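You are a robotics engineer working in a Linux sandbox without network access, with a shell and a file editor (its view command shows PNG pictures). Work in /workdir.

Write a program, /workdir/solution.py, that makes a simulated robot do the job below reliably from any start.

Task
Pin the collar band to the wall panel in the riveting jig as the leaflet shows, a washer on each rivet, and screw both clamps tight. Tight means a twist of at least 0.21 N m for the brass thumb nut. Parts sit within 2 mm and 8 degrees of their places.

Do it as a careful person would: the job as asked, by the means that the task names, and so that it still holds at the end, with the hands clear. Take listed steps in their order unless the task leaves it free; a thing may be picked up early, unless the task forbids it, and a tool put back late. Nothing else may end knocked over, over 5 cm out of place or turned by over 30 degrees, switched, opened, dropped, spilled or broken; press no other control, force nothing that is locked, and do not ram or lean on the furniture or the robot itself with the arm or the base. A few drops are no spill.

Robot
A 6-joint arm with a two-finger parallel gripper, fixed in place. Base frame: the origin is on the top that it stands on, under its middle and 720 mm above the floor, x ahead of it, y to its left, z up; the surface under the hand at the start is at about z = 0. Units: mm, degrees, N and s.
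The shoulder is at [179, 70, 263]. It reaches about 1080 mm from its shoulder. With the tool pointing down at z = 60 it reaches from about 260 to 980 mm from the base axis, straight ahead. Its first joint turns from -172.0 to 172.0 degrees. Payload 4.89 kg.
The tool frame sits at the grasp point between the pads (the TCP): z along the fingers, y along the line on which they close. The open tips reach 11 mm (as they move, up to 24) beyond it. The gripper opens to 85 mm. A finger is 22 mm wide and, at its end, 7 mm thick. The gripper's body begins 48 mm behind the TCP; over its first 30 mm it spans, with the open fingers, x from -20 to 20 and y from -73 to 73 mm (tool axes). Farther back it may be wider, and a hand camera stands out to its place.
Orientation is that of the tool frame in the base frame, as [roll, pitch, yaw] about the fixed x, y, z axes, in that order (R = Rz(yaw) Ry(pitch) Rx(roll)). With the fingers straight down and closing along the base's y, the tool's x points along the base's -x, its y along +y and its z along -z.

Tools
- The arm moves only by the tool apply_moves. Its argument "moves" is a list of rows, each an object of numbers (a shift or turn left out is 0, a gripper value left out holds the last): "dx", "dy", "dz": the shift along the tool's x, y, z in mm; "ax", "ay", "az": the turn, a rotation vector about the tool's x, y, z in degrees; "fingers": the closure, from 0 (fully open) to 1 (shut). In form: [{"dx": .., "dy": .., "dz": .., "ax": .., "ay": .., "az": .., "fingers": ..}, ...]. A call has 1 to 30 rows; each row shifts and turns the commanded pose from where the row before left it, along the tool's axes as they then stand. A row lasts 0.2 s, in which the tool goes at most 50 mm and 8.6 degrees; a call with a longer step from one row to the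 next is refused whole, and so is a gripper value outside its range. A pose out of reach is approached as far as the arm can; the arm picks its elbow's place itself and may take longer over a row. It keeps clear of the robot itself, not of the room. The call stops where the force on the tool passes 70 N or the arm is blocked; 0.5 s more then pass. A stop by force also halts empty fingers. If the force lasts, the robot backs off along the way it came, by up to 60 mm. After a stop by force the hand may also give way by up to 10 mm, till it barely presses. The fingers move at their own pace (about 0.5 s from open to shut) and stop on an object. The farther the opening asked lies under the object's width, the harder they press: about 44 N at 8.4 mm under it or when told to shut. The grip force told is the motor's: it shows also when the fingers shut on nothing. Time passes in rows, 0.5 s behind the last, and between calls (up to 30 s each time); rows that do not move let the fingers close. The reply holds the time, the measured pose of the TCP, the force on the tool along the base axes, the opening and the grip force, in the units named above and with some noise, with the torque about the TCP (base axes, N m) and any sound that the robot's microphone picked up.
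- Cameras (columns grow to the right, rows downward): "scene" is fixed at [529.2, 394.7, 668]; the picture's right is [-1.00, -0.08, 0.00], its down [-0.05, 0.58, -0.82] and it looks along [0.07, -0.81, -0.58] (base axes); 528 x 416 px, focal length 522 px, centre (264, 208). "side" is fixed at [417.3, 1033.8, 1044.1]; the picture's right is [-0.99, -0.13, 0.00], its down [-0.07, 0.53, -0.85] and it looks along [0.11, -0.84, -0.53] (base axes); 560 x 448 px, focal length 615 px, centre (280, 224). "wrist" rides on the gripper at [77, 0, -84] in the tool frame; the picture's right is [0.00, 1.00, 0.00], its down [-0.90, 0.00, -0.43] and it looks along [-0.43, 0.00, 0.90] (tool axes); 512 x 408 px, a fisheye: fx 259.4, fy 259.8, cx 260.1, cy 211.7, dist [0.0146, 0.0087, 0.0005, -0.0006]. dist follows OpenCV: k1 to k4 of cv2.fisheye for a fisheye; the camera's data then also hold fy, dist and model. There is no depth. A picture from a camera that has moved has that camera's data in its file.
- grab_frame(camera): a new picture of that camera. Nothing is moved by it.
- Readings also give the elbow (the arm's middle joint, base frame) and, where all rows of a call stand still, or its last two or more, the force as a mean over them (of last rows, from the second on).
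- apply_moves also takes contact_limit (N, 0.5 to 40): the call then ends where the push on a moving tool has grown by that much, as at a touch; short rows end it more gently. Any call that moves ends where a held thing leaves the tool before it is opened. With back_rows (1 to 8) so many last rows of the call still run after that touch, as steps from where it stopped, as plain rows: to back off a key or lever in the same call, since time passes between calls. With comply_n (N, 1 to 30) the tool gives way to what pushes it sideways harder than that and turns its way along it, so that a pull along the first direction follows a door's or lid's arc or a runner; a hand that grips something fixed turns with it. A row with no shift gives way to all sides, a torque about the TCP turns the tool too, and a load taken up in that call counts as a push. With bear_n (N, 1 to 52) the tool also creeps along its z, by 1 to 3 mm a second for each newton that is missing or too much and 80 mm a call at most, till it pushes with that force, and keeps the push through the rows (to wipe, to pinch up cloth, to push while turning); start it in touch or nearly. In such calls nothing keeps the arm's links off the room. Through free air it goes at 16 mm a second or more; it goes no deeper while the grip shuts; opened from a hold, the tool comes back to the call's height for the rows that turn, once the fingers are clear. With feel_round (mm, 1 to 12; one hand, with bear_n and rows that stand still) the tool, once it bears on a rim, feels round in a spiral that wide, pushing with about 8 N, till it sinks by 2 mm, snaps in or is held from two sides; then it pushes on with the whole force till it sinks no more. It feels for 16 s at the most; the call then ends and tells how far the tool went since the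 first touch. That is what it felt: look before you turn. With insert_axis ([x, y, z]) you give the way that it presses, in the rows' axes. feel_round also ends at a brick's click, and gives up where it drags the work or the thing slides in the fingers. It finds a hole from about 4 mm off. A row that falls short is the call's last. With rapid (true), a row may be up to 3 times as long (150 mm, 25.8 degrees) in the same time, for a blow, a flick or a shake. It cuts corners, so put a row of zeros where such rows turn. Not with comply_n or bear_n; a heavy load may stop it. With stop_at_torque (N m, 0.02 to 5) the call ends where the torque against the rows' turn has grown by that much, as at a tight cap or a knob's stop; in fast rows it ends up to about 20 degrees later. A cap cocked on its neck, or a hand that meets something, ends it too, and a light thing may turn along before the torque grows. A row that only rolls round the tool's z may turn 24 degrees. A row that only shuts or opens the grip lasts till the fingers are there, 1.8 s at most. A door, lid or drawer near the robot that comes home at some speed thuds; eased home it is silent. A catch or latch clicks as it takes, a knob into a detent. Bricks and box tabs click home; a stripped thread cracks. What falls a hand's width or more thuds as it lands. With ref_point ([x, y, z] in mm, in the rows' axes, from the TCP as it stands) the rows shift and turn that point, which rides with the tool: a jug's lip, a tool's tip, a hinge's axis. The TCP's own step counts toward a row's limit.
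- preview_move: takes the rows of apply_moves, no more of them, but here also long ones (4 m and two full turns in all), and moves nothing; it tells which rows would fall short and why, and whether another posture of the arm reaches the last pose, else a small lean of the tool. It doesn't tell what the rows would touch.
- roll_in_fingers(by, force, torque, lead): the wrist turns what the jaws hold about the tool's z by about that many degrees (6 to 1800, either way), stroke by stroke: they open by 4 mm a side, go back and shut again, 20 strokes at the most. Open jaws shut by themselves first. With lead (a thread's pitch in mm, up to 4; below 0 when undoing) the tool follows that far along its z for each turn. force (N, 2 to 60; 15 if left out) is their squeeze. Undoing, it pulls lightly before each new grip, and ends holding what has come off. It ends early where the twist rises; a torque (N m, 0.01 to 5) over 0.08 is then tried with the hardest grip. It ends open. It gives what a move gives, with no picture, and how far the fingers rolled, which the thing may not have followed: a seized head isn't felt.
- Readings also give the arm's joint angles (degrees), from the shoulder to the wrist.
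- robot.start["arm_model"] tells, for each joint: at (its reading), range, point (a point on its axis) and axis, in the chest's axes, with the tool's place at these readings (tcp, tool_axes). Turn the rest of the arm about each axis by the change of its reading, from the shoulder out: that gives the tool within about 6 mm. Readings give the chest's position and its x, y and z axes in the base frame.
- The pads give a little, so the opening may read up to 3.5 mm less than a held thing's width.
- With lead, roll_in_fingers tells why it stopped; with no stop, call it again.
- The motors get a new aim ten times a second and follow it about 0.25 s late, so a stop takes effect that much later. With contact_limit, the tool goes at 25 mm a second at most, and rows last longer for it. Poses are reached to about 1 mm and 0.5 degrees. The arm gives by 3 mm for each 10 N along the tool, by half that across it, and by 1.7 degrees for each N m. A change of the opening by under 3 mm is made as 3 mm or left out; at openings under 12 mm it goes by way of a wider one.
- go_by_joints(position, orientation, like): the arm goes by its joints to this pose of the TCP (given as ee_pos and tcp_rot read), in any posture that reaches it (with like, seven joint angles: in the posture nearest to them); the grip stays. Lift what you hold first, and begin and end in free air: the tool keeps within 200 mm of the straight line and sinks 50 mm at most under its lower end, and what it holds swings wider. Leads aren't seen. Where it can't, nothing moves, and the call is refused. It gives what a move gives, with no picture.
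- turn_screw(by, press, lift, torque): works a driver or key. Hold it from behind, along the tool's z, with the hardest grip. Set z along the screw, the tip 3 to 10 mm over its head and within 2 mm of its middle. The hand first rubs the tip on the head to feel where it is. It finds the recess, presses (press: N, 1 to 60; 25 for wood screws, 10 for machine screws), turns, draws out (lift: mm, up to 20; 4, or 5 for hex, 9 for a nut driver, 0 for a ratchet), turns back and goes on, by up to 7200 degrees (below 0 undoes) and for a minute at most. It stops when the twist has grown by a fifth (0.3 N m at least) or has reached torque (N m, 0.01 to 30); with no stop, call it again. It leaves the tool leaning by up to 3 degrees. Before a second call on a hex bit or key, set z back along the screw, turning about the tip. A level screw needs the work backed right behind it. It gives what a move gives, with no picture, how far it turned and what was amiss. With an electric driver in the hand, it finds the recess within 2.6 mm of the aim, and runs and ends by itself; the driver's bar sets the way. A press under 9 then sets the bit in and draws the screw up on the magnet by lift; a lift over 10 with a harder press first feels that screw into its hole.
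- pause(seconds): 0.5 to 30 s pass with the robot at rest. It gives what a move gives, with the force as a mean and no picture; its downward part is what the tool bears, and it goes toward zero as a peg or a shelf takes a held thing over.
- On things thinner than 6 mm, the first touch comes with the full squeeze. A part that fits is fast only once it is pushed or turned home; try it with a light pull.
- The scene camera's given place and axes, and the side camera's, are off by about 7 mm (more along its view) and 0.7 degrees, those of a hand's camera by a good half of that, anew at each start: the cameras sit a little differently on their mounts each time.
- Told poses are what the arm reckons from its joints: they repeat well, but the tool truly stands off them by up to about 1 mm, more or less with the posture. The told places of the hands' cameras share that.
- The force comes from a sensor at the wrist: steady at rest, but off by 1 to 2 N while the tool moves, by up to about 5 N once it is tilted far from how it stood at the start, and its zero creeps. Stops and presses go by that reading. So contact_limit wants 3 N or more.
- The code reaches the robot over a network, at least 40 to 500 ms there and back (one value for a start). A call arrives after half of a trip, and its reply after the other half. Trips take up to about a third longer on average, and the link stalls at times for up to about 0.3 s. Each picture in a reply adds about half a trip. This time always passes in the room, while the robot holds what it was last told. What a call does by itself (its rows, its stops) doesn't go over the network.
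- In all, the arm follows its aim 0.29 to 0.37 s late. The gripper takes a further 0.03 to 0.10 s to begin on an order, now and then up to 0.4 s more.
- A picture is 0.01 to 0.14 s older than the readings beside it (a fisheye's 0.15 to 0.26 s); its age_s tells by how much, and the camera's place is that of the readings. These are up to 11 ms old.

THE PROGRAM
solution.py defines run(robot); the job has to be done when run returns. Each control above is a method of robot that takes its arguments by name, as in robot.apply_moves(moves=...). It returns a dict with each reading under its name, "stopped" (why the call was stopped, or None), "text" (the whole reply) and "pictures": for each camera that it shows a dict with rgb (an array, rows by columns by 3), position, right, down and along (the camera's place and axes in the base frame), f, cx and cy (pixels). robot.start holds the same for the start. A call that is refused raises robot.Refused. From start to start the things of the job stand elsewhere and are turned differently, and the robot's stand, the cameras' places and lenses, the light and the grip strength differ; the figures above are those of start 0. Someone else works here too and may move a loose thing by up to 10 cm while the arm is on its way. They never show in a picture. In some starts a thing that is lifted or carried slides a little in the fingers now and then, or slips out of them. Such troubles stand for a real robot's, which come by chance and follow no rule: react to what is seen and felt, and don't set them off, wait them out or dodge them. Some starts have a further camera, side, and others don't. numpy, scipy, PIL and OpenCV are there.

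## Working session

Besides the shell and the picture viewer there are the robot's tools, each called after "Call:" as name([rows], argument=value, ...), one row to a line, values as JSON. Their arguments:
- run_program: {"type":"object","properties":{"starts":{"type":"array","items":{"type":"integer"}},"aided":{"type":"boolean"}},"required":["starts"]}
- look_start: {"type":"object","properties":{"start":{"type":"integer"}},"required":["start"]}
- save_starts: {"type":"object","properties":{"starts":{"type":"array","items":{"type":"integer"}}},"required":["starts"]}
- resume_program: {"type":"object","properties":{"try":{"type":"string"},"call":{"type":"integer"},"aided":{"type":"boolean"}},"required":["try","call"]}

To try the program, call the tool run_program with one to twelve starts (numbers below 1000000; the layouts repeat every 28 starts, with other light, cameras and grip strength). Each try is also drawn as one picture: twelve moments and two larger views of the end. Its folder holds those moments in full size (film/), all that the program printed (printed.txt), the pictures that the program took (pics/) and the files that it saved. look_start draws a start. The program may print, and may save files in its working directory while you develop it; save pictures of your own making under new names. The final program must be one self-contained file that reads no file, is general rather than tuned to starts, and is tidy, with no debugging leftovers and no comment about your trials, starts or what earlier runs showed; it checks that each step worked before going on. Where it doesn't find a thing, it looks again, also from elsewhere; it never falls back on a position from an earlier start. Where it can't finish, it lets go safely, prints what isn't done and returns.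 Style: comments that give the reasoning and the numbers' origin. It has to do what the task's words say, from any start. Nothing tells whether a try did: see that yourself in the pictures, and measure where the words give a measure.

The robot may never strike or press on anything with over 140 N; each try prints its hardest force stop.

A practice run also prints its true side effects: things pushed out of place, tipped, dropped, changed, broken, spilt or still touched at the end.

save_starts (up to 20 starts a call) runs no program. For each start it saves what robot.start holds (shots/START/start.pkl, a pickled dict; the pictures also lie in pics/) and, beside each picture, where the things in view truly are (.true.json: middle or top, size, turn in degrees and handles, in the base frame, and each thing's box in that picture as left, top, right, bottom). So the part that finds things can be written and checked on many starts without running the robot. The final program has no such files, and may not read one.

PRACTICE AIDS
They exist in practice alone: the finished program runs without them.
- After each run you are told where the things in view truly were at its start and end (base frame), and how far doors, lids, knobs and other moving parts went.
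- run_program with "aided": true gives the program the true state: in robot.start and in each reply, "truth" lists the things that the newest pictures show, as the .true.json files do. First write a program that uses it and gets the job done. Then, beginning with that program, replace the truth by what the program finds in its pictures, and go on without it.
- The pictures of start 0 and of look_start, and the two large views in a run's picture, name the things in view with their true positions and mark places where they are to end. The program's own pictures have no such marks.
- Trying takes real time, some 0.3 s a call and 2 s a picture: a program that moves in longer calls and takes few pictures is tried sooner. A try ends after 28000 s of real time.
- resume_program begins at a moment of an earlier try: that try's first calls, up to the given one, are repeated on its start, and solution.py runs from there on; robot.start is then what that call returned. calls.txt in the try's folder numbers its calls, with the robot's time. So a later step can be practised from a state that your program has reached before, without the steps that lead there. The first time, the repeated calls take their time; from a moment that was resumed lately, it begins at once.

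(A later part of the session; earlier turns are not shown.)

```bash
cd /workdir && cat src/10_base.py src/20_arm.py src/25_shapes.py
```

```text
import collections
import functools
import itertools

import cv2
import numpy as np
from scipy import ndimage
from scipy.optimize import least_squares
from scipy.spatial import cKDTree
from scipy.spatial.transform import Rotation


# ---------------------------------------------------------------------------
# Geometry. Millimetres and degrees; a pose is a 4 x 4 matrix.
# ---------------------------------------------------------------------------

X, Y, Z = np.eye(3)


def unit(v):
    return v / np.maximum(np.linalg.norm(v, axis=-1, keepdims=True), 1e-9)


def pose(position=(0, 0, 0), axes=np.eye(3)):
    result = np.eye(4)
    result[:3, :3], result[:3, 3] = axes, position
    return result


def shift(x=0.0, y=0.0, z=0.0):
    return pose((x, y, z))


def raised(t, height):
    return shift(z=height) @ t


def turn(vector):
    """The pose that turns by this rotation vector."""
    return pose(axes=cv2.Rodrigues(np.radians(np.asarray(vector, float)))[0])


def turn_of(t):
    return Rotation.from_matrix(t[:3, :3]).as_rotvec(degrees=True)


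def nudge(six):
    """The pose given by a shift and a rotation vector."""
    return shift(*six[:3]) @ turn(six[3:])


def inverse(t):
    return pose(-t[:3, :3].T @ t[:3, 3], t[:3, :3].T)


def carry(t, points):
    return np.asarray(points, float) @ t[:3, :3].T + t[:3, 3]


def angle(a, b):
    return np.degrees(np.arccos(np.clip(np.dot(unit(a), unit(b)), -1, 1)))


def heading(v):
    return np.degrees(np.arctan2(v[1], v[0]))


def wrap(degrees):
    return (degrees + 180) % 360 - 180


def bend(a, b):
    """The shortest turn that takes direction a to direction b."""
    axis = np.cross(a, b)
    return turn(unit(axis if np.linalg.norm(axis) > 1e-9 else np.cross(a, X + 2 * Y)) * angle(a, b))


def hand_down(yaw, pitch=0.0):
    """Fingers down, the camera's side towards yaw; a pitch raises the camera's side."""
    return turn(Z * yaw) @ turn(X * 180) @ turn(Y * pitch)


class Trouble(Exception):
    """A step did not go as planned; the text says what was seen or felt."""


class DeadEnd(Exception):
    """There is no way to go on with the job."""


# ---------------------------------------------------------------------------
# The arm
# ---------------------------------------------------------------------------

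ROW_MM, ROW_DEG = 45.0, 8.0   # a row may take 50 mm and 8.6 degrees


def tip_reach(gap):
    """How far the fingertips stand beyond the TCP: 11 mm open, up to 24.5 mm near shut.

    The fingers swing on links 57.5 mm long that stand upright at a gap of 11.4 mm."""
    return np.sqrt(57.5 ** 2 - (gap / 2 - 5.7) ** 2) - 33.0


def rows_between(a, b):
    """About how many rows it takes from one pose to another."""
    return max(np.linalg.norm(b[:3, 3] - a[:3, 3]) / ROW_MM, np.linalg.norm(turn_of(inverse(a) @ b)) / ROW_DEG)


class Arm:
    """Kinematics and motion. Every move starts from the measured pose, so errors don't add up."""

    def __init__(self, robot):
        self.robot, self.state = robot, robot.start
        model = robot.start["arm_model"]
        points = np.array(model["point"])
        self.hub = points[0] + robot.start["chest position"]
        self.upper = np.linalg.norm(np.cross(points[3] - points[1], model["axis"][1]))
        self.fore = np.linalg.norm(np.cross(points[4] - points[3], model["axis"][1]))
        self.side = (points[5] - points[0]) @ model["axis"][1]
        self.knuckle = abs((points[6] - points[5]) @ model["axis"][5])
        self.length = abs((model["tcp"] - points[5]) @ model["axis"][6])
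        self.limits = np.delete(np.array(model["range"]), 2, axis=0)   # the third entry is no joint

    @property
    def pose(self):
        axes = Rotation.from_euler("xyz", self.state["tcp_rot"], degrees=True).as_matrix()
        return pose(self.state["ee_pos"], axes)

    @property
    def gap(self):
        return self.state["finger_gap"]

    @property
    def force(self):
        return np.array(self.state["contact_force"])

    def solve(self, t, spare=6.0):
        """The joint angles for a tool pose, in the posture of the start, and the links' centre lines.

        None if the arm would be within spare mm of full stretch or a joint near its stop."""
        wrist = t[:3, 3] - self.length * t[:3, 2] - self.hub
        radius = np.hypot(wrist[0], wrist[1])
        if radius < self.side + 30:
            return None
        swing = np.arctan2(wrist[1], wrist[0]) - np.arcsin(self.side / radius)
        out, left = np.array([np.cos(swing), np.sin(swing), 0]), np.array([-np.sin(swing), np.cos(swing), 0])
        link = unit(np.cross(t[:3, 2], left))
        r, h = (wrist - self.knuckle * link) @ out, (wrist - self.knuckle * link)[2]
        span = np.hypot(r, h)
        if not abs(self.upper - self.fore) < span < self.upper + self.fore - spare:
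            return None
        elbow = np.arccos((span ** 2 - self.upper ** 2 - self.fore ** 2) / (2 * self.upper * self.fore))
        lift = np.arctan2(r, h) - np.arctan2(self.fore * np.sin(elbow), self.upper + self.fore * np.cos(elbow))
        nod = lift + elbow + np.arctan2(link[2], link @ out)
        roll = np.arctan2(t[:3, 2] @ np.cross(t[:3, 0], link), -link @ t[:3, 0])
        q = np.degrees([swing, lift, elbow, nod, np.arccos(t[:3, 2] @ left), roll])
        if np.any(q < self.limits[:, 0] + spare / 3) or np.any(q > self.limits[:, 1] - spare / 3):
            return None
        if q[0] < -103.5 + spare / 8 or q[2] > 158 - spare / 8:   # the arm would meet its mast, or its own shoulder
            return None
        # The upper arm runs 150 mm beside the forearm, and each housing juts 60 mm beyond its joint.
        crook, cuff, knuckle = self.upper * (np.sin(lift) * out + np.cos(lift) * Z), r * out + h * Z, wrist - self.knuckle * link
        lines = [(crook + 150 * left, crook - 60 * left), (crook, cuff), (cuff - 60 * left, knuckle),
                 (knuckle - 60 * link, wrist), (wrist - 60 * t[:3, 2], wrist + 50 * t[:3, 2])]
        return q, np.array(lines) + self.hub

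    def path(self, start, goal, spare=2.0):
        """Row-sized poses along a straight line, rolling the way that the last joint allows."""
        leans = [turn_of(bend(-Z, t[:3, 2])) for t in (start, goal)]
        yaws = [heading((turn(-lean) @ t)[:3, 0]) for lean, t in zip(leans, (start, goal))]
        short = wrap(yaws[1] - yaws[0])
        for spin in (short, short - np.copysign(360, short)):
            turning = abs(spin) + np.linalg.norm(leans[1] - leans[0])
            count = int(max(np.linalg.norm(goal[:3, 3] - start[:3, 3]) / ROW_MM, turning / ROW_DEG)) + 1
            poses = [shift(*(start[:3, 3] + k * (goal[:3, 3] - start[:3, 3])))
                     @ turn(leans[0] + k * (leans[1] - leans[0])) @ hand_down(yaws[0] + k * spin)
                     for k in np.arange(1, count + 1) / count]
            solved = [self.solve(t, spare) for t in poses]
            if all(solved):
                first = self.solve(start, 0)
                rolls = [s[0][5] for s in ([first] if first else []) + solved]
                if np.abs(np.diff(rolls)).max(initial=0) < 90:
                    return poses
        return None

    def call(self, control, **arguments):
        """Runs one of the robot's controls; returns why it was stopped, if it was."""
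        try:
            self.state = control(**arguments)
        except self.robot.Refused as refusal:
            raise Trouble(f"a move was refused ({refusal})") from None
        return self.state["stopped"]

    def send(self, rows, **options):
        """Runs rows. Only a move that feels its way (by the options) may stop early; then it returns why."""
        for first in range(0, len(rows), 30):
            stopped = self.call(self.robot.apply_moves, moves=rows[first:first + 30], **options)
            if stopped and (not options or "blocked" in stopped):
                raise Trouble(f"a move was {stopped.partition(';')[0]}")
            if stopped:
                return stopped
        return None

    def rows(self, poses):
        steps = [inverse(a) @ b for a, b in zip([self.pose] + poses, poses)]
        return [dict(zip(("dx", "dy", "dz", "ax", "ay", "az"), map(float, (*step[:3, 3], *turn_of(step))))) for step in steps]

    def gets_through(self, poses):
        """Does the robot's own preview find every pose in reach? It takes 30 rows, but long ones."""
        some = poses[::-(len(poses) // 30 + 1)][::-1]
        return "would fall short" not in self.robot.preview_move(moves=self.rows(some))["text"]

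    def follow(self, poses, rest=0, **options):
        """Goes through the poses, a row for each or, where that would be too long, several."""
        between = []
        for a, b in zip([self.pose] + poses, poses):
            step = inverse(a) @ b
            count = int(rows_between(a, b) / 1.04) + 1
            between += [a @ shift(*k * step[:3, 3]) @ turn(k * turn_of(step)) for k in np.arange(1, count + 1) / count]
        return self.send(self.rows(between) + [{}] * rest, **options)

    def go(self, goal):
        poses = self.path(self.pose, goal)
        if poses is None:
            raise Trouble("the arm can't reach the way there")
        self.follow(poses)

    def open_to(self, gap):
        self.send([{"fingers": float(np.clip(1 - gap / 85, 0, 1))}])

    def spare_turn(self, goal, points):
        """The goal with the present orientation, if turning would move these points of the tool frame
        by under 0.25 mm: each turn lands about 0.2 degrees off, so small ones only do harm."""
        kept = pose(axes=self.pose[:3, :3])
        kept = shift(*(carry(goal, points) - carry(kept, points)).mean(0)) @ kept
        return kept if np.abs(carry(kept, points) - carry(goal, points)).max() < 0.25 else goal

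    def settle(self, goal, points):
        """Comes to within 0.3 mm sideways of a pose, and up to 4 mm over it, as judged at those points.

        Steps under 0.8 mm are lost in the motors' dead band, so each goes with a step down or up."""
        for height in (4.0, 2.7, 1.4, 0.1) * 2:
            self.follow([self.spare_turn(raised(goal, height), points)])
            if np.linalg.norm((carry(self.pose, points) - carry(goal, points))[:, :2], axis=1).max() < 0.3:
                break

    def lower(self, goal, row, limit, points):
        """Goes down in rows of that length till the pose or a touch of limit N; returns if it touched.

        The arm stops 0.35 s late, so each millimetre of a row adds about 5 N to a touch."""
        goal = self.spare_turn(goal, points)
        height = self.over(goal)
        count = max(int(np.ceil(height / row - 0.2)), 1)
        return bool(self.follow([raised(goal, h) for h in np.linspace(height, 0, count + 1)[1:]], contact_limit=limit))

    def over(self, goal):
        return self.pose[2, 3] - goal[2, 3]

    def lift(self, height, row=8.0):
        start = self.pose
        self.follow([raised(start, h) for h in np.linspace(0, height, int(height / row) + 2)[1:]])


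# ---------------------------------------------------------------------------
# Shapes: convex solids that serve for finding, for hiding and for keeping clear
# ---------------------------------------------------------------------------

class Solid:
    """A convex body between two rings of corners, anticlockwise as seen from above."""

    def __init__(self, low, high):
        self.low, self.high = np.array(low, float), np.array(high, float)
        self.round = len(low) > 8
        sides = unit(np.cross(np.roll(self.low, -1, 0) - self.low, self.high - self.low))
        self.normals = np.vstack([sides, -Z, Z])
        self.offsets = np.einsum("ij,ij->i", self.normals, np.vstack([self.low, self.low[:1], self.high[:1]]))
        self.corners = np.vstack([self.low, self.high])
        self.middle = self.corners.mean(0)
        self.radius = np.linalg.norm(self.corners - self.middle, axis=1).max()
        self.box = self.corners.min(0), self.corners.max(0)

    def distance(self, points):
        """Below zero inside; outside, never more than the true distance."""
        return (points @ self.normals.T - self.offsets).max(-1)

    def entry(self, eye, rays):
        """How far each ray runs till it enters the body; infinity if it passes by or only grazes."""
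        rate = rays @ self.normals.T
        cross = (self.offsets - 0.05 - self.normals @ eye) / np.where(np.abs(rate) < 1e-9, 1e-9, rate)
        enter = np.where(rate <= -1e-9, cross, 0).max(1)
        return np.where(enter < np.where(rate > -1e-9, cross, np.inf).min(1), enter, np.inf)

    def edges(self, step):
        """Rows of (point, direction, the normals of both faces, is it a crease)."""
        count = len(self.low)
        for i in range(count):
            j = (i + 1) % count
            for a, b, other, crease in ((self.low[i], self.low[j], -2, True), (self.high[i], self.high[j], -1, True),
                                        (self.low[i], self.high[i], (i - 1) % count, not self.round)):
                for k in fractions(np.linalg.norm(b - a), step):
                    yield a + k * (b - a), unit(b - a), self.normals[i], self.normals[other], crease

    def skin(self, step):
        """Rows of (point, normal, area)."""
        count = len(self.low)
        for i in range(count):
            j = (i + 1) % count
            for (a, b, c, d), face in (((self.low[i], self.low[j], self.high[i], self.high[j]), i),
                                       ((self.low[i], self.low[j], *[self.low.mean(0)] * 2), -2),
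                                       ((self.high[i], self.high[j], *[self.high.mean(0)] * 2), -1)):
                along, across = fractions(np.linalg.norm(b - a), step), fractions(np.linalg.norm(c + d - a - b) / 2, step)
                for s, t in itertools.product(along, across):
                    near, far = a + s * (b - a), c + s * (d - c)
                    area = np.linalg.norm(np.cross(b - a + t * (d - c - b + a), far - near))
                    yield near + t * (far - near), self.normals[face], area / len(along) / len(across)


def inside(points, box, margin):
    return np.all((points > box[0] - margin) & (points < box[1] + margin), axis=-1)


def fractions(length, step):
    count = max(1, round(length / step))
    return (np.arange(count) + 0.5) / count


def ring(x, y, z, radius, count=20):
    """A polygon whose sides' middles lie on the circle."""
    a = np.arange(count) * 2 * np.pi / count
    return np.column_stack([np.cos(a), np.sin(a), 0 * a]) * radius / np.cos(np.pi / count) + (x, y, z)


def post(x, y, z0, z1, radius, top_radius=None):
    return Solid(ring(x, y, z0, radius), ring(x, y, z1, top_radius or radius))


def prism(outline, z0, z1):
    return Solid([(*p, z0) for p in outline], [(*p, z1) for p in outline])


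def block(x0, x1, y0, y1, z0, z1):
    return prism([(x0, y0), (x1, y0), (x1, y1), (x0, y1)], z0, z1)


def mark(corners, step=3.0):
    """Edge rows of a closed line drawn on an upper face: a hole's rim, a painted patch."""
    corners = np.array(corners, float)
    return [(a + k * (b - a), unit(b - a), Z, Z, True)
            for a, b in zip(corners, np.roll(corners, -1, 0)) for k in fractions(np.linalg.norm(b - a), step)]


class Shape:
    """Solids and marks, sampled into the edges that a camera can see, and the colours that it shows."""

    def __init__(self, name, solids, colours=(), marks=(), step=3.0):
        self.name, self.solids, self.colours = name, solids, colours
        self.corners = np.vstack([s.corners for s in solids])
        self.box = self.corners.min(0), self.corners.max(0)
        self.middle = np.mean(self.box, axis=0)
        self.radius = np.linalg.norm(self.corners - self.middle, axis=1).max()
        rows = [row for s in solids for row in s.edges(step)] + list(marks)
        self.edge, self.direction, self.face_a, self.face_b, self.crease = map(np.array, zip(*rows))

    def distance(self, points):
        return np.min([s.distance(points) for s in self.solids], axis=0)


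class Part(Shape):
    """A loose part's shape. Its frame lies in the middle of its underside, under its (middle) hole.

    paint(point, normal) gives the colour at a place, bore is the radius of a hole that one sees
    through, and rests are the angles by which it can lie tipped about its y axis on a flat top."""

    def __init__(self, name, solids, colours, marks, step, paint=None, bore=0.0, rests=(0,)):
        super().__init__(name, solids, colours, marks, step)
        self.round, self.rests = solids[0].round, rests
        skin, normal, area = map(np.array, zip(*[row for s in solids for row in s.skin(step / 3)]))
        area[(self.distance(skin + 0.1 * normal) <= 0) | (np.hypot(skin[:, 0], skin[:, 1]) < bore)] = 0
        chosen = np.searchsorted(np.cumsum(area), fractions(160, 1) * area.sum())   # 160 points of equal share
        self.skin, self.normal, self.area = skin[chosen], normal[chosen], area.sum() / 160
        self.paint = np.array([paint(p, n) if paint else colours[0] for p, n in zip(self.skin, self.normal)])


class Thing:
    """A shape somewhere in the base frame; how well its edges fitted, and whether it rests on a level top."""

    def __init__(self, shape, where, fit=1.0, rests=False):
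        self.shape, self.pose, self.fit, self.rests = shape, where, fit, rests

    @property
    def middle(self):
        return carry(self.pose, self.shape.middle)

    @property
    def tilt(self):
        return angle(self.pose[:3, 2], Z)

    def nudged(self, six):
        """The thing shifted along its own axes and turned about its middle."""
        return Thing(self.shape, self.pose @ shift(*self.shape.middle) @ nudge(six) @ shift(*-self.shape.middle))

    def entry(self, eye, rays):
        eye, rays = carry(inverse(self.pose), eye), rays @ self.pose[:3, :3]
        depth = np.full(len(rays), np.inf)
        for s in self.shape.solids:
            tangent = np.sum((s.middle - eye) ** 2) - s.radius ** 2   # only rays within its sphere can meet it
            near = np.flatnonzero(rays @ (s.middle - eye) > (np.sqrt(tangent) if tangent > 0 else -np.inf))
            if len(near):
                depth[near] = np.minimum(depth[near], s.entry(eye, rays[near]))
        return depth

    def hides(self, points, eye):
        return self.entry(eye, unit(points - eye)) < np.linalg.norm(points - eye, axis=1) - 0.2

    def clearance(self, points, within):
        """The least distance of any of the points, or within if that is less."""
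        points = carry(inverse(self.pose), points)
        points = points[inside(points, self.shape.box, within)]
        for s in self.shape.solids:
            near = inside(points, s.box, within)
            if near.any():
                within = max(min(within, s.distance(points[near]).min()), 0.0)
        return within

    def gap_to(self, other, within):
        """The same between two things: where convex bodies meet, an edge of one enters the other."""
        if self.shape.radius < other.shape.radius:
            return other.gap_to(self, within)
        if not inside(carry(inverse(self.pose), other.middle), self.shape.box, other.shape.radius + within):
            return within
        within = self.clearance(carry(other.pose, other.shape.edge), within)
        return other.clearance(carry(self.pose, self.shape.edge), within)


# The kit's dimensions, measured from close pictures to about 0.2 mm. The board's frame lies on
# the bench under the jig's middle pocket: x along the pockets towards the washer pegs, y towards
# the leaflet. Where the board is, and where any loose part is, is found anew in each run.
BOARD_TOP, JIG_TOP, POCKET_FLOOR, SHEET = 12.0, 30.0, 27.6, 1.4
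POCKETS = np.arange(-2, 3) * 40.0
PEGS = 297.3 + np.arange(-2, 3) * 46.0
STUDS, STUD_TOP = (-123.0, 123.0), 55.0
RIVET_LENGTH, WASHER_THICK, CLAMP_HIGH, NUT_HIGH = 21.0, 1.6, 14.0, 15.0
COPPER, BRASS, RED, BLACK, GROUND, STEEL, WOOD = range(7)
ANY_COLOUR = tuple(range(7))


def holes(z, radius):
    return [row for x in POCKETS for row in mark(ring(x, 0, z, radius, 12))]


BENCH = Shape("bench", [block(-700, 1200, -400, 400, -30, 0)], step=2000)
WALLS = Shape("walls", [block(-900, 1800, 400, 900, 0, 1500), block(-1200, -685, -900, 900, 0, 1500)], ANY_COLOUR, step=2000)
# The leaflet leans back by 30 degrees. Its frame lies under its sheet's lower right corner, which is 6 mm high.
LEAFLET = Shape("leaflet", [Solid([(-460, -4, 0), (0.5, -4, 0), (0.5, 200, 0), (-460, 200, 0)],
                                  [(-460, 152, 270), (0.5, 152, 270), (0.5, 200, 270), (-460, 200, 270)])], ANY_COLOUR, step=20)
BOARD = Shape("board", [block(-420, 420, -116, 184, 0, BOARD_TOP)], step=10)
JIG = Shape("jig", [block(-155, 155, -40, 75, BOARD_TOP, JIG_TOP)], (STEEL,), step=5)
POSTS = Shape("studs and guide pins", [post(x, 0, JIG_TOP, STUD_TOP, 4) for x in STUDS]
              + [post(x, y, JIG_TOP, 37, 2.5) for x in (-143.7, 143.7) for y in (-14.2, 14.2)], (STEEL, BLACK), step=5)
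WOODWORK = Shape("cups, pegs and rails", [post(x, 59.5, BOARD_TOP, 20, 10.4) for x in PEGS]
                 + [s for x in PEGS for s in (post(x, 4.5, BOARD_TOP, 24, 5), post(x, 4.5, 24, 28, 2.6))]
                 + [s for x in (235.3, 360.3) for s in (post(x, 129.4, BOARD_TOP, 20, 9), post(x, 129.4, 20, 26, 3.2))]
                 + [post(x, 141, BOARD_TOP, 19, 3.2) for x in (-44, 46)]
                 + [block(x - 5, x + 5, -25, 160, BOARD_TOP, 20) for x in (-357.5, -238)], (WOOD,), step=8)
# What is only a matter of colour: the board's wooden sides, the jig's red label and the board's white one.
TRIM = [Shape("sides", [block(x - 0.3, x + 0.3, -116, 184, 0, BOARD_TOP) for x in (-420, 420)]
              + [block(-420, 420, y - 0.3, y + 0.3, 0, BOARD_TOP) for y in (-116, 184)], (WOOD,), step=2000),
        Shape("label", [block(-50, 50, -40.3, -39, 14, 28)], (RED, COPPER), step=2000),
        Shape("lettering", [block(-415, -320, -114, -92, 11, 12.2)], (STEEL,), step=2000)]
# The robot's own stand, in the base frame: its plate, and the column and camera mast on that.
PLATE = Shape("plate", [block(-130, 157, -217, 142, 0, 103)], ANY_COLOUR, step=100)
STAND = Shape("stand", [post(60, 0, 100, 330, 80), post(-90, -172, 100, 1200, 45)], ANY_COLOUR, step=100)

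RIVET = Part("rivet", [post(0, 0, 0, 1.5, 6), post(0, 0, 1.5, 19, 3), post(0, 0, 19, RIVET_LENGTH, 3, 2)], (COPPER,), (), 2,
             rests=(0, 100))
WASHER = Part("washer", [post(0, 0, 0, WASHER_THICK, 8)], (COPPER,), mark(ring(0, 0, WASHER_THICK, 3.6, 12)), 2, bore=3.6)
NUT = Part("nut", [post(0, 0, 4, NUT_HIGH, 13.7), post(0, 0, 0, 4, 6.5)], (BRASS, BLACK), mark(ring(0, 0, NUT_HIGH, 4.2, 12)), 3,
           bore=4.2, rests=(0, 180))
CLAMP = Part("clamp", [prism([(-27, -11), (15, -11), (24.6, -5.6), (24.6, 5.6), (15, 11), (-27, 11)], 3, CLAMP_HIGH),
                       block(-27, -19, -11, 11, 0, 3)], (BLACK, RED),
             mark(ring(0, 0, CLAMP_HIGH, 4.25, 12)) + mark([(15.3, -9, CLAMP_HIGH), (15.3, 9, CLAMP_HIGH)], 4), 3,
             lambda p, n: RED if p[0] > 15.3 and n[2] > 0.5 else BLACK, rests=(3.5,))
PANEL = Part("panel", [block(-110, 110, -14, 69, 0, SHEET), block(-110, 110, 67.5, 69, SHEET, 16.5)], (COPPER,),
             holes(SHEET, 3.25), 6)
BAND = Part("band", [block(-110, 110, -21, 13, 0, SHEET), block(-110, 110, -21, -19.5, SHEET, 14)], (COPPER,),
            holes(SHEET, 3.25), 6)
SHEETS = PANEL, BAND


@functools.lru_cache(maxsize=None)
def hand_shape(gap):
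    """The hand in the tool frame. All behind the fingers is drawn about 5 mm too large."""
    tip, half = tip_reach(gap), gap / 2
    paired = [(11, half, half + 8, tip - 38, tip), (8, half, half + 13.5, tip - 40, tip - 10),   # pad, bracket
              (14, half, half + 14, tip - 52, tip - 37), (20, half, half + 33, -80, tip - 44),   # knuckle, links
              (20, 0, 73, -80, -48)]
    solids = [block(-x, x, *sorted((side * y0, side * y1)), z0, z1) for x, y0, y1, z0, z1 in paired for side in (-1, 1)]
    return Shape("hand", solids + [post(0, 0, -200, -74, 45), block(-67, -38, -25, 25, -135, -70),   # body, side box
                                   block(38, 106, -25, 25, -135, -74)], step=5)                      # camera
```

```bash
cd /workdir && cat src/30_view.py src/35_fit.py src/40_board.py src/45_parts.py
```

```text
# ---------------------------------------------------------------------------
# Pictures
# ---------------------------------------------------------------------------

class View:
    """A picture with its camera: x to the right, y down, z along the view."""

    def __init__(self, picture, hand=None, gap=85.0, mount=np.eye(4)):
        self.rgb = picture["rgb"].astype(np.float32)
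        self.light = (self.rgb / 255) ** 1.5 + 0.002   # on this scale a blurred edge stays where it is
        u, _, vt = np.linalg.svd(np.column_stack([picture[k] for k in ("right", "down", "along")]))
        self.told = pose(picture["position"], u @ vt)
        self.focal = np.array([picture["f"], picture.get("fy", picture["f"])])
        self.centre = np.array([picture["cx"], picture["cy"]])
        self.dist = np.array(picture["dist"]) if picture.get("model") == "fisheye" else None
        self.hand, self.gap, self.tint = hand, gap, None
        self.mount(mount)

    @property
    def eye(self):
        return self.camera[:3, 3]

    def mount(self, error):
        """Sets the camera off its told place, and marks with 1 in open where it sees the room."""
        self.camera = self.told @ error
        self.open = np.zeros(self.rgb.shape[:2], np.float32)
        self.open[4:-4, 4:-4] = 1
        if self.dist is not None:   # the fisheye's corners are black from 61 degrees on
            self.open[np.hypot(*(np.indices(self.open.shape)[::-1] - self.centre[:, None, None])) > 1.04 * self.focal[0]] = 0
        if self.hand is not None:
            fingers = np.zeros(self.open.shape, np.uint8)
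            for solid in hand_shape(round(self.gap)).solids[:10]:
                outline = np.round(self.project(carry(self.hand, solid.corners))).astype(np.int32)
                cv2.fillConvexPoly(fingers, cv2.convexHull(outline), 1)
            self.open *= 1 - grown(fingers, 3 if error[:3, 3].any() else 14)   # wider while the error is unknown

    def project(self, points, camera=None):
        p = carry(inverse(self.camera if camera is None else camera), points)
        if self.dist is None:
            return p[..., :2] / np.maximum(p[..., 2:], 1e-3) * self.focal + self.centre
        r = np.hypot(p[..., 0], p[..., 1]) + 1e-9
        theta = np.arctan2(r, p[..., 2])
        spread = theta * np.polyval([*self.dist[::-1], 1], np.minimum(theta, 1.6) ** 2)
        return p[..., :2] * (spread / r)[..., None] * self.focal + self.centre

    def rays(self, pixels):
        """The directions in which pixels of the hand's fisheye look."""
        p = (pixels - self.centre) / self.focal
        theta = spread = np.linalg.norm(p, axis=-1, keepdims=True)
        for _ in range(4):
            theta = spread / np.polyval([*self.dist[::-1], 1], theta ** 2)
        return np.concatenate([unit(p) * np.sin(theta), np.cos(theta)], -1) @ self.camera[:3, :3].T

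    def shows(self, points, things):
        seen = sample(self.open, self.project(points)) > 0.99
        for thing in things:
            if seen.any():
                seen[seen] = ~thing.hides(points[seen], self.eye)
        return seen


def grown(mask, margin):
    return cv2.dilate(mask.astype(np.uint8), cv2.getStructuringElement(cv2.MORPH_ELLIPSE, (2 * margin + 1,) * 2))


def sample(image, pixels):
    """Bilinear values of an image at an array of pixel positions."""
    flat = pixels.reshape(-1, 2).astype(np.float32)
    padded = np.resize(flat, (len(flat) // 1024 + 1, 1024, 2))   # remap takes 32767 a side at most
    values = cv2.remap(image, padded, None, cv2.INTER_LINEAR, borderMode=cv2.BORDER_REPLICATE)
    return values.reshape(-1, *image.shape[2:])[:len(flat)].reshape(pixels.shape[:-1] + image.shape[2:])


# ---------------------------------------------------------------------------
# Fitting shapes to the edges in pictures
# ---------------------------------------------------------------------------

def visible_edges(thing, view, others):
    """The indices of those edge points of a thing that the view should show."""
    shape = thing.shape
    rays = carry(inverse(thing.pose), view.eye) - shape.edge
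    front_a, front_b = np.sum(rays * shape.face_a, 1) > 0, np.sum(rays * shape.face_b, 1) > 0
    chosen = np.flatnonzero((front_a != front_b) | (front_a & shape.crease))
    return chosen[view.shows(carry(thing.pose, shape.edge[chosen]), (thing, *others))]


def find_edges(view, points, directions, reach):
    """For each point of a line, the picture's edge up to reach pixels across it: place, normal, strength."""
    pixels = view.project(points)
    along = unit(view.project(points + 0.1 * directions) - pixels)
    across = along[:, ::-1] * (1, -1)
    steps = np.arange(-reach - 1, reach + 1.01, 0.5)
    strips = (pixels[:, None, None] + steps[:, None, None] * across[:, None, None]
              + np.array([-1, 0, 1.0])[:, None] * along[:, None, None])
    profile = sample(view.light, strips).mean(2)
    slope = np.linalg.norm(profile[:, 2:] - profile[:, :-2], axis=-1) / np.linalg.norm(profile.mean(1, keepdims=True), axis=-1)
    slope = ndimage.gaussian_filter1d(slope, 1, axis=1, mode="nearest")
    before, here, after, steps = slope[:, :-2], slope[:, 1:-1], slope[:, 2:], steps[2:-2]
    peaks = here * (here >= np.maximum(before, after)) * np.exp(-(steps / reach) ** 2)
    best = np.arange(len(points)), peaks.argmax(1)
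    fraction = (before - after)[best] / np.minimum((before - 2 * here + after)[best], -1e-9)
    offset = steps[best[1]] + 0.25 * np.clip(fraction, -1, 1)
    return pixels + offset[:, None] * across, across, peaks[best]


def fit_edges(arrange, slack, reaches):
    """Adjusts some numbers, zero give or take slack, till the shapes' edges lie on the pictures'.

    arrange(numbers) lists (thing, view, camera pose, what may hide the thing). Returns the numbers
    and, for each entry of that list, the share of its edge points that an edge bears out."""
    slack = np.asarray(slack, float)
    free, numbers = np.flatnonzero(slack), np.zeros(len(slack))
    for reach in reaches:
        matches = []
        for thing, view, camera, others in arrange(numbers):
            view.camera = camera
            chosen = visible_edges(thing, view, others)
            points = thing.shape.edge[chosen]
            matches.append((points, *find_edges(view, carry(thing.pose, points),
                                                thing.shape.direction[chosen] @ thing.pose[:3, :3].T, reach)))

        def misses(trial):
            return [np.sum((view.project(carry(thing.pose, points), camera) - pixels) * across, 1)
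                    for (thing, view, camera, _), (points, pixels, across, _) in zip(arrange(trial), matches)]

        # Steps of a few per cent in brightness are grain. Neighbouring points err alike, so
        # each counts as good to half a pixel only.
        trust = np.concatenate([np.clip(m[3] / 0.04 - 0.5, 0, 1) for m in matches]) / 0.5 ** 2
        miss = np.concatenate(misses(numbers))
        rates = np.column_stack([(np.concatenate(misses(numbers + 0.01 * np.eye(len(slack))[i])) - miss) / 0.01 for i in free])
        step = np.zeros(len(free))
        for scale in (reach, reach / 2, reach / 3, reach / 3):
            weighted = rates.T * trust / (1 + ((miss + rates @ step) / scale) ** 2) ** 2
            step = -np.linalg.solve(weighted @ rates + np.diag(slack[free] ** -2),
                                    weighted @ miss + numbers[free] / slack[free] ** 2)
        numbers[free] += step
    return numbers, [np.sum((np.abs(miss) < 0.8) & (m[3] > 0.03)) / max(len(miss), 8) for miss, m in zip(misses(numbers), matches)]


def fit_thing(thing, views, others, slack, reaches=(4, 3, 2, 2, 1.5)):
    """The thing moved onto its edges, and how well they fit. slack is along and about its own axes."""
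    numbers, shares = fit_edges(lambda n: [(thing.nudged(n), v, v.camera, others) for v in views], slack, reaches)
    return thing.nudged(numbers), np.mean(shares)


# ---------------------------------------------------------------------------
# Finding the board
# ---------------------------------------------------------------------------

def flat_grid(xs, ys, z):
    return np.stack(np.broadcast_arrays(xs[None, :], ys[:, None], z), -1)


def board_map(points):
    """What greenness and redness say for a board at the origin: weights for both at each point."""
    x, y = points[..., 0], points[..., 1]
    outside = np.maximum(np.abs(x) - 420, np.abs(y - 34) - 150)
    by_leaflet = (y > 200) & (x < -40)
    green = np.where(outside > 0, 1.0 * (outside < 50) * ~by_leaflet, np.where(outside > -50, -1.0, -0.3))
    jig = np.maximum(np.abs(x) - 155, np.abs(y - 17.5) - 57.5)
    sheets = (np.abs(x + 298) < 110) & ((np.abs(y - 107) < 42) | (np.abs(y - 1) < 17))
    return np.stack([green, 1.5 * (jig < 0) + 1.5 * sheets - 1.5 * (jig > 0) * (jig < 30) * ~sheets], -1)


def search_board(views, middle, reach, yaws, cell):
    """The board pose that fits the pictures best: a grey slab on green, the jig and the copper on it."""
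    steps = np.arange(-reach - 520, reach + 520, cell)
    ground = flat_grid(middle[0] + steps, middle[1] + steps, 18.0)
    seen = np.zeros(ground.shape[:2] + (2,), np.float32)
    for view in views:
        pixels = view.project(ground)
        valid = (sample(view.open, pixels) > 0.5).astype(np.float32)
        r, g, b = np.moveaxis(np.log(sample(cv2.blur(view.rgb, (3, 3)), pixels) + 8), -1, 0)
        # The bench is about 0.2 greener than grey and the board 0.05, whatever the light's warmth.
        seen[..., 0] += valid * np.clip((g - (r + b) / 2 - 0.11) / 0.05, -1, 1)
        around = cv2.blur(valid * (r - g), (int(200 / cell),) * 2) / (cv2.blur(valid, (int(200 / cell),) * 2) + 1e-3)
        seen[..., 1] += valid * np.clip((r - g - around) / 0.1, -1, 1)
    half = int(520 / cell)
    patch = flat_grid(*[np.arange(-half, half + 1) * cell] * 2, 0.0)
    best = -np.inf, None
    for yaw in yaws:
        score = cv2.matchTemplate(seen, board_map(carry(turn(-Z * yaw), patch)).astype(np.float32), cv2.TM_CCORR)
        row, column = np.unravel_index(score.argmax(), score.shape)
        if score.max() > best[0]:
            best = score.max(), shift(*ground[row + half, column + half, :2]) @ turn(Z * yaw)
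    return best[1]


def search_leaflet(views, board):
    """The leaflet's place on the board's frame: where its lower and right edges are brighter inside than outside."""
    along, up = np.arange(6, 120, 6.0)[:, None], carry(turn(-X * 30), Z)
    rim, inward = np.vstack([-along * X, along * up]) + 6 * Z, np.vstack([0 * along + up, 0 * along - X])
    corners = flat_grid(np.arange(-100, -35, 1.0), np.arange(185, 240, 1.0), 0.0).reshape(-1, 1, 3)
    score = np.zeros(len(corners))
    for view in views:
        inner, outer = (view.project(carry(board, corners + rim + side * inward)) for side in (2, -2))
        step = np.log(sample(view.light[..., 0], inner) / sample(view.light[..., 0], outer))
        score += np.sum(np.clip(step, -0.5, 0.5) * sample(view.open, inner) * sample(view.open, outer), 1)
    return shift(*corners[score.argmax(), 0])


# ---------------------------------------------------------------------------
# Finding loose parts: colour says roughly where and how they lie, edges say exactly
# ---------------------------------------------------------------------------

# A tint is log(R/G), log(B/G) and log(G), each less the board's, which takes out the light and the
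# camera's cast. Each material's pixels lie along lines between two tints, within a range of
# brightness. Glare draws the metals towards white, the mirrored bench makes them olive, and deep
# shadow has no tint at all.
TINTS = [(COPPER, (0.21, -0.15), (0.44, -0.28), -2.0, 1.5), (COPPER, (0.04, 0.06), (0.21, -0.15), 0.42, 1.5),
         (COPPER, (0.07, -0.04), (0.20, -0.21), 0.42, 1.5), (COPPER, (0.14, -0.30), (0.30, -0.25), -2.0, -0.3),
         (BRASS, (0.03, -0.30), (0.12, -0.65), -2.0, 0.0), (BRASS, (0.12, -0.62), (0.36, -0.67), -2.0, 1.5),
         (BRASS, (0.16, -0.32), (0.28, -0.60), -2.0, 1.5), (BRASS, (0.08, 0.02), (0.16, -0.32), 0.5, 1.5),
         (RED, (0.45, -0.02), (1.00, -0.14), -2.0, 0.5),
         (BLACK, (0.05, 0.05), (0.30, 0.02), -3.0, 0.0), (BLACK, (0.00, 0.00), (0.06, 0.06), -3.0, -0.9),
         (GROUND, (0.00, 0.00), (-0.10, -0.08), -0.7, 0.5),
         (STEEL, (0.00, 0.00), (0.12, -0.04), -1.5, 1.5), (STEEL, (0.03, 0.07), (0.10, -0.02), 0.2, 1.5),
         (WOOD, (0.00, 0.00), (0.24, -0.21), -1.5, 1.5)]
GLARE = 0.08, 0.02, 1.0   # where the picture is clipped it tells no tint; this one suits all three metals


def take_tint(view, board, things):
    """Works out a view's tints, from the colour that the bare board has in it."""
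    spots = carry(board, flat_grid(np.arange(-410, 411, 8.0), np.arange(-105, 176, 8.0), BOARD_TOP).reshape(-1, 3))
    spots = spots[view.shows(spots, things)]
    smooth = cv2.GaussianBlur(view.rgb, (0, 0), 0.7)
    grey = np.median(sample(smooth, view.project(spots)), 0) if len(spots) > 10 else np.median(smooth[view.open > 0], 0)
    r, g, b = np.moveaxis(np.log((smooth / grey + 0.07) / 1.07), -1, 0)
    view.tint = np.stack([r - g, b - g, g], -1).astype(np.float32)
    view.tint[np.all(smooth[..., :2] > (243, 215), -1) & (g > 0.2)] = GLARE


def evidence(view, rays, things):
    """For a grid of rays: the depth of what is known, and how far (-1 to 1) each colour shows beyond that."""
    pixels = view.project(view.eye + rays)
    a, b, bright = np.moveaxis(sample(view.tint, pixels), -1, 0)
    unlike = np.full((len(ANY_COLOUR), *a.shape), np.inf, np.float32)
    for colour, (a0, b0), (a1, b1), low, high in TINTS:
        k = np.clip(((a - a0) * (a1 - a0) + (b - b0) * (b1 - b0)) / ((a1 - a0) ** 2 + (b1 - b0) ** 2), 0, 1)
        off = np.hypot(a - a0 - k * (a1 - a0), b - b0 - k * (b1 - b0)) + 0.3 * np.abs(bright - np.clip(bright, low, high))
        unlike[colour] = np.minimum(unlike[colour], off)
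    depth, expected = np.full(a.shape, np.inf), np.zeros(unlike.shape, bool)
    expected[GROUND] = True
    for thing in things:
        entry = thing.entry(view.eye, rays.reshape(-1, 3)).reshape(a.shape)
        depth = np.minimum(depth, entry)
        if thing.shape.colours and np.isfinite(entry).any():
            expected[list(thing.shape.colours)] |= grown(np.isfinite(entry), 2) > 0
    usual = np.where(expected, unlike, np.inf).min(0)
    own = np.maximum(unlike[:GROUND] - 0.012 * ~expected[:GROUND], 0)
    shown = np.clip(1.5 * (usual - own) / (usual + own + 0.02) - (own - own.min(0)) / 0.05, -1, 1)
    is_open = sample(view.open, pixels) > 0.99
    return np.where(is_open, depth, 0), shown * is_open


def blobs(view, things):
    """Patches of unexplained colour: (the shapes that it may be, about where, area in square mm)."""
    rays = view.rays(flat_grid(*[np.arange(0, n, 2.0) for n in view.open.shape[::-1]], 0.0)[..., :2])
    depth, shown = evidence(view, rays, things)
    for colour, least, shapes in ((COPPER, 25, (RIVET, WASHER)), (BRASS, 100, (NUT,)), (BLACK, 150, (CLAMP,))):
        mask = (shown[colour] > 0.4) & (depth < 450) & (rays[..., 2] < -0.45)
        labels, count = ndimage.label(mask | (colour == BLACK) & (shown[RED] > 0.4) & (depth < 450))
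        for label, window in enumerate(ndimage.find_objects(labels), 1):
            pixels = labels[window] == label
            far, ray = np.median(depth[window][pixels]), unit(rays[window][pixels].mean(0))
            area = pixels.sum() * (2 * far / view.focal[0]) ** 2
            if area > least:
                yield SHEETS if colour == COPPER and area > 900 else shapes, view.eye + ray * (far - 6), area


class Patch:
    """The evidence round a point, as a small pinhole picture in which many poses are quickly scored."""

    SIZE = 96

    def __init__(self, view, point, radius, things):
        self.camera = pose(view.eye, bend(Z, point - view.eye)[:3, :3])
        self.distance = np.linalg.norm(point - view.eye)
        self.focal = self.SIZE / 2 * self.distance / radius
        rays = unit(flat_grid(*[np.arange(self.SIZE) - self.SIZE / 2 + 0.5] * 2, self.focal))
        depth, shown = evidence(view, rays @ self.camera[:3, :3].T, things)
        self.depth = (depth * rays[..., 2]).astype(np.float32)
        self.depth[[0, -1]] = self.depth[:, [0, -1]] = 0
        self.shown = shown.astype(np.float32)

    def score(self, shape, places, axes):
        """For each pose of the shape's middle: the evidence under its skin, and the area in view."""
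        axes = (self.camera[:3, :3].T @ axes).astype(np.float32)
        places = carry(inverse(self.camera), places).astype(np.float32)
        x, y, z = np.moveaxis(axes @ (shape.skin - shape.middle).T.astype(np.float32) + places[..., None], 1, 0)
        facing = np.maximum(-(unit(places)[:, None] @ axes)[:, 0] @ shape.normal.T.astype(np.float32), 0)
        row, column = (np.clip(v * (self.focal / z) + self.SIZE / 2, 0, self.SIZE - 1).astype(np.intp) for v in (y, x))
        cell = row * self.SIZE + column
        facing *= (z < self.depth.ravel()[cell] + 2) * (self.distance / z) ** 2
        return np.array([np.sum(facing * self.shown.ravel()[cell + shape.paint * self.SIZE ** 2], 1), facing.sum(1)]) * shape.area


def search_poses(shape, patches, seed, level):
    """Poses near the seed that cover most of the shape's colours and least else: score, share, thing.

    There is one for each way of resting and, for the small parts, one at any tilt."""
    random = np.random.default_rng(0)
    results = []
    for rest in shape.rests + (() if shape in SHEETS else (None,)):
        if rest is None:
            axes = Rotation.random(700, random).as_matrix()
            places = seed + random.normal(0, 3, (700, 3))
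        else:
            axes = Rotation.from_euler("yz", [(rest, yaw) for yaw in random.uniform(0, 360, 600)], degrees=True).as_matrix()
            places = seed + random.normal(0, 1, (600, 3)) * (4 + shape.radius / 6, 4 + shape.radius / 6, 3)
        for spread in (2 + shape.radius / 8) * 0.74 ** np.arange(11 if rest is None else 9):
            score, area = np.sum([patch.score(shape, places, axes) for patch in patches], axis=0)
            lowest = places[:, 2] + (axes[:, 2] @ (shape.corners - shape.middle).T).min(1)
            # A faint pull towards the surface settles what a single view leaves open.
            best = np.argsort(0.1 * shape.radius * np.abs(lowest - level) - score)[:20]
            found = Thing(shape, pose(places[best[0]], axes[best[0]]) @ shift(*-shape.middle))
            result = score[best[0]], score[best[0]] / (area[best[0]] + 1), found
            steps = random.normal(0, spread, (20, 14, 6)) * (np.arange(14) > 0)[:, None]
            twists = steps[..., 3:].reshape(-1, 3) / shape.radius * ((1.5, 1.5, 1.5) if rest is None else (0, 0, 1.5))
            places = (places[best, None] + steps[..., :3]).reshape(-1, 3)
            axes = Rotation.from_rotvec(twists).as_matrix() @ np.repeat(axes[best], 14, 0)
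        results.append(result)
    return sorted(results, key=lambda result: -result[0])


def rivals(thing, patches, count):
    """Other attitudes at the thing's place, 25 degrees apart, that cover the colours nearly as well."""
    axes = Rotation.random(1500, np.random.default_rng(0)).as_matrix()
    score = np.sum([patch.score(thing.shape, np.tile(thing.middle, (len(axes), 1)), axes)[0] for patch in patches], axis=0)
    for _ in range(count):
        best = axes[score.argmax()]
        score[axes[:, :, 2] @ best[:, 2] > np.cos(np.radians(25))] = -np.inf
        yield Thing(thing.shape, pose(thing.middle, best) @ shift(*-thing.shape.middle))


def unspun(thing):
    """A round part's spin can't be seen; this takes the one that leaves its y axis level."""
    if not thing.shape.round:
        return thing
    up = thing.pose[:3, 2] * (-1 if thing.shape is WASHER and thing.tilt > 90 else 1)   # a washer has no underside
    return Thing(thing.shape, shift(*thing.middle) @ turn(Z * heading(up)) @ turn(Y * angle(up, Z)) @ shift(*-thing.shape.middle))


def tops_under(thing, others):
    """The heights of the level tops under a thing."""
    spots = carry(thing.pose, thing.shape.middle + 0.6 * (thing.shape.edge - thing.shape.middle))
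    return [carry(other.pose, s.high)[:, 2].mean() for other in others if other.tilt < 1
            for s in other.shape.solids
            if np.any(s.distance(carry(inverse(other.pose), spots) * (1, 1, 0) + (0, 0, s.box[1][2])) < 0.5)]


def hover(thing, others):
    """How far a thing floats off everything else; below zero where it sinks into something."""
    points = carry(thing.pose, thing.shape.edge)
    return min(other.shape.distance(carry(inverse(other.pose), points)).min() for other in others)


def rested(thing, others):
    """The poses near a thing's in which it would rest on a level top."""
    shape = thing.shape
    for rest in shape.rests:
        lying = turn(Z * heading(thing.pose[:3, 2 if 45 < rest < 135 else 0])) @ turn(Y * rest)
        if angle(lying[:3, 2], thing.pose[:3, 2]) < 25:
            resting = shift(*thing.middle) @ lying @ shift(*-shape.middle)
            lowest = carry(resting, shape.corners)[:, 2].min()
            for top in np.unique(np.round(tops_under(Thing(shape, resting), others), 1)):
                if abs(top - lowest) < 4 + shape.radius / 12:
                    yield Thing(shape, raised(resting, top - lowest))


def refine(starts, views, others, tries):
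    """Fits a part to its edges from each of some poses, then from poses near the best one so far.

    A pose counts less if it floats or sinks in, and more if it rests on a level top. None if the
    best one can't be true: it lies deep in something else, or it is a washer on its rim."""
    shape, random = starts[0].shape, np.random.default_rng(0)
    others = [other for other in others if other.shape not in TRIM]
    near = [other for other in others if starts[0].gap_to(other, 30) < 30] or others
    reaches = (10, 6, 4, 3, 2, 1.5) if shape in SHEETS else (6, 4, 3, 2, 1.5)
    jolt = (10, 3, 0, 0, 0, 1) if shape in SHEETS else (1.2, 1.2, 1.2, 10, 10, 4)
    best = -np.inf, None
    for attempt in range(len(starts) + tries):
        if attempt < len(starts):
            start = unspun(starts[attempt])
        else:
            start = best[1].nudged(random.normal(0, jolt))
            start = unspun(Thing(shape, raised(start.pose, -np.clip(hover(start, near), -5, 5))))
        free, share = fit_thing(start, views, others, (2, 2, 2, 6, 6, 0 if shape.round else 6), reaches)
        fits = [(unspun(free), share, False)]
        fits += [(*fit_level(flat, views, others, reaches), True) for flat in rested(start if shape in SHEETS else fits[0][0], near)]
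        for fitted, share, rests in fits:
            merit = share + 0.1 * rests - 0.05 * max(abs(hover(fitted, near)) - 1, 0)
            if merit > best[0]:
                best = merit, Thing(shape, fitted.pose, share, rests)
        if best[1].rests and best[1].tilt < 10 and best[1].fit > (0.78 if shape in SHEETS else 0.65):
            break
    return None if hover(best[1], near) < -2.5 or shape is WASHER and best[1].tilt > 50 else best[1]


def fit_level(thing, views, others, reaches=(4, 3, 2, 1.5)):
    """Fits a thing that may only slide and turn on the level."""
    def moved(n):
        return Thing(thing.shape, shift(*thing.middle) @ nudge(n) @ shift(*-thing.middle) @ thing.pose)

    upright = thing.shape.round and abs(thing.pose[2, 2]) > 0.99
    numbers, shares = fit_edges(lambda n: [(moved(n), v, v.camera, others) for v in views],
                                (2, 2, 0, 0, 0, 0 if upright else 5), reaches)
    return moved(numbers), np.mean(shares)


def identify(shapes, seed, views, known, tries):
    """The part near the seed that colours and edges bear out best, or None."""
    patches = [Patch(view, seed, 1.5 * shapes[0].radius + 16, known) for view in views]
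    level = seed[2] - min(thing.entry(seed, -Z[None])[0] for thing in known)
    best = 0.0, None
    for shape in shapes:
        results = search_poses(shape, patches, seed, level)
        score, share, _ = results[0]
        if share > 0.5 and score > 0.1 * len(shape.skin) * shape.area:
            # A sheet covers the same ground when it is turned end for end; only its edges tell.
            starts = [thing for other_score, _, thing in results if other_score > 0.7 * score]
            starts += [starts[0].nudged((0, 0, 0, 0, 0, 180))] if shape in SHEETS else rivals(starts[0], patches, tries)
            fitted = refine(starts, views, known, tries)
            if fitted and fitted.fit > 0.4:
                fitted.info = (round(score), round(float(share), 2), round(float(fitted.fit), 2), fitted.rests, len(views))
                # A free pose can be bent to fit almost any patch, so it counts half.
                best = max(best, (score * fitted.fit ** 2 * (1 if fitted.rests else 0.5), fitted), key=lambda entry: entry[0])
    return best[1]


def find_parts(views, known, missing, wanted, tries):
    """The parts of the missing shapes that the views show beside the known things, at places for which wanted() holds.

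    The sheets come first, since they would pass for any number of small copper parts."""
    found, tried = [], []
    for sheets, view in itertools.product((True, False), views):
        for shapes, seed, _ in sorted(blobs(view, known + found), key=lambda blob: -blob[2]):
            if (shapes is SHEETS) != sheets or not wanted(seed) or missing.isdisjoint(shapes):
                continue
            if any(s == shapes and np.linalg.norm(seed - p) < 6 for s, p in tried):
                continue
            tried.append((shapes, seed))
            near = [v for v in views if v is view or v.shows(seed[None], ())[0]]
            near.sort(key=lambda v: np.linalg.norm(v.eye - seed))
            thing = identify([shape for shape in shapes if shape in missing], seed, near[:4], known + found, tries)
            if thing:
                found.append(thing)
    return found
```

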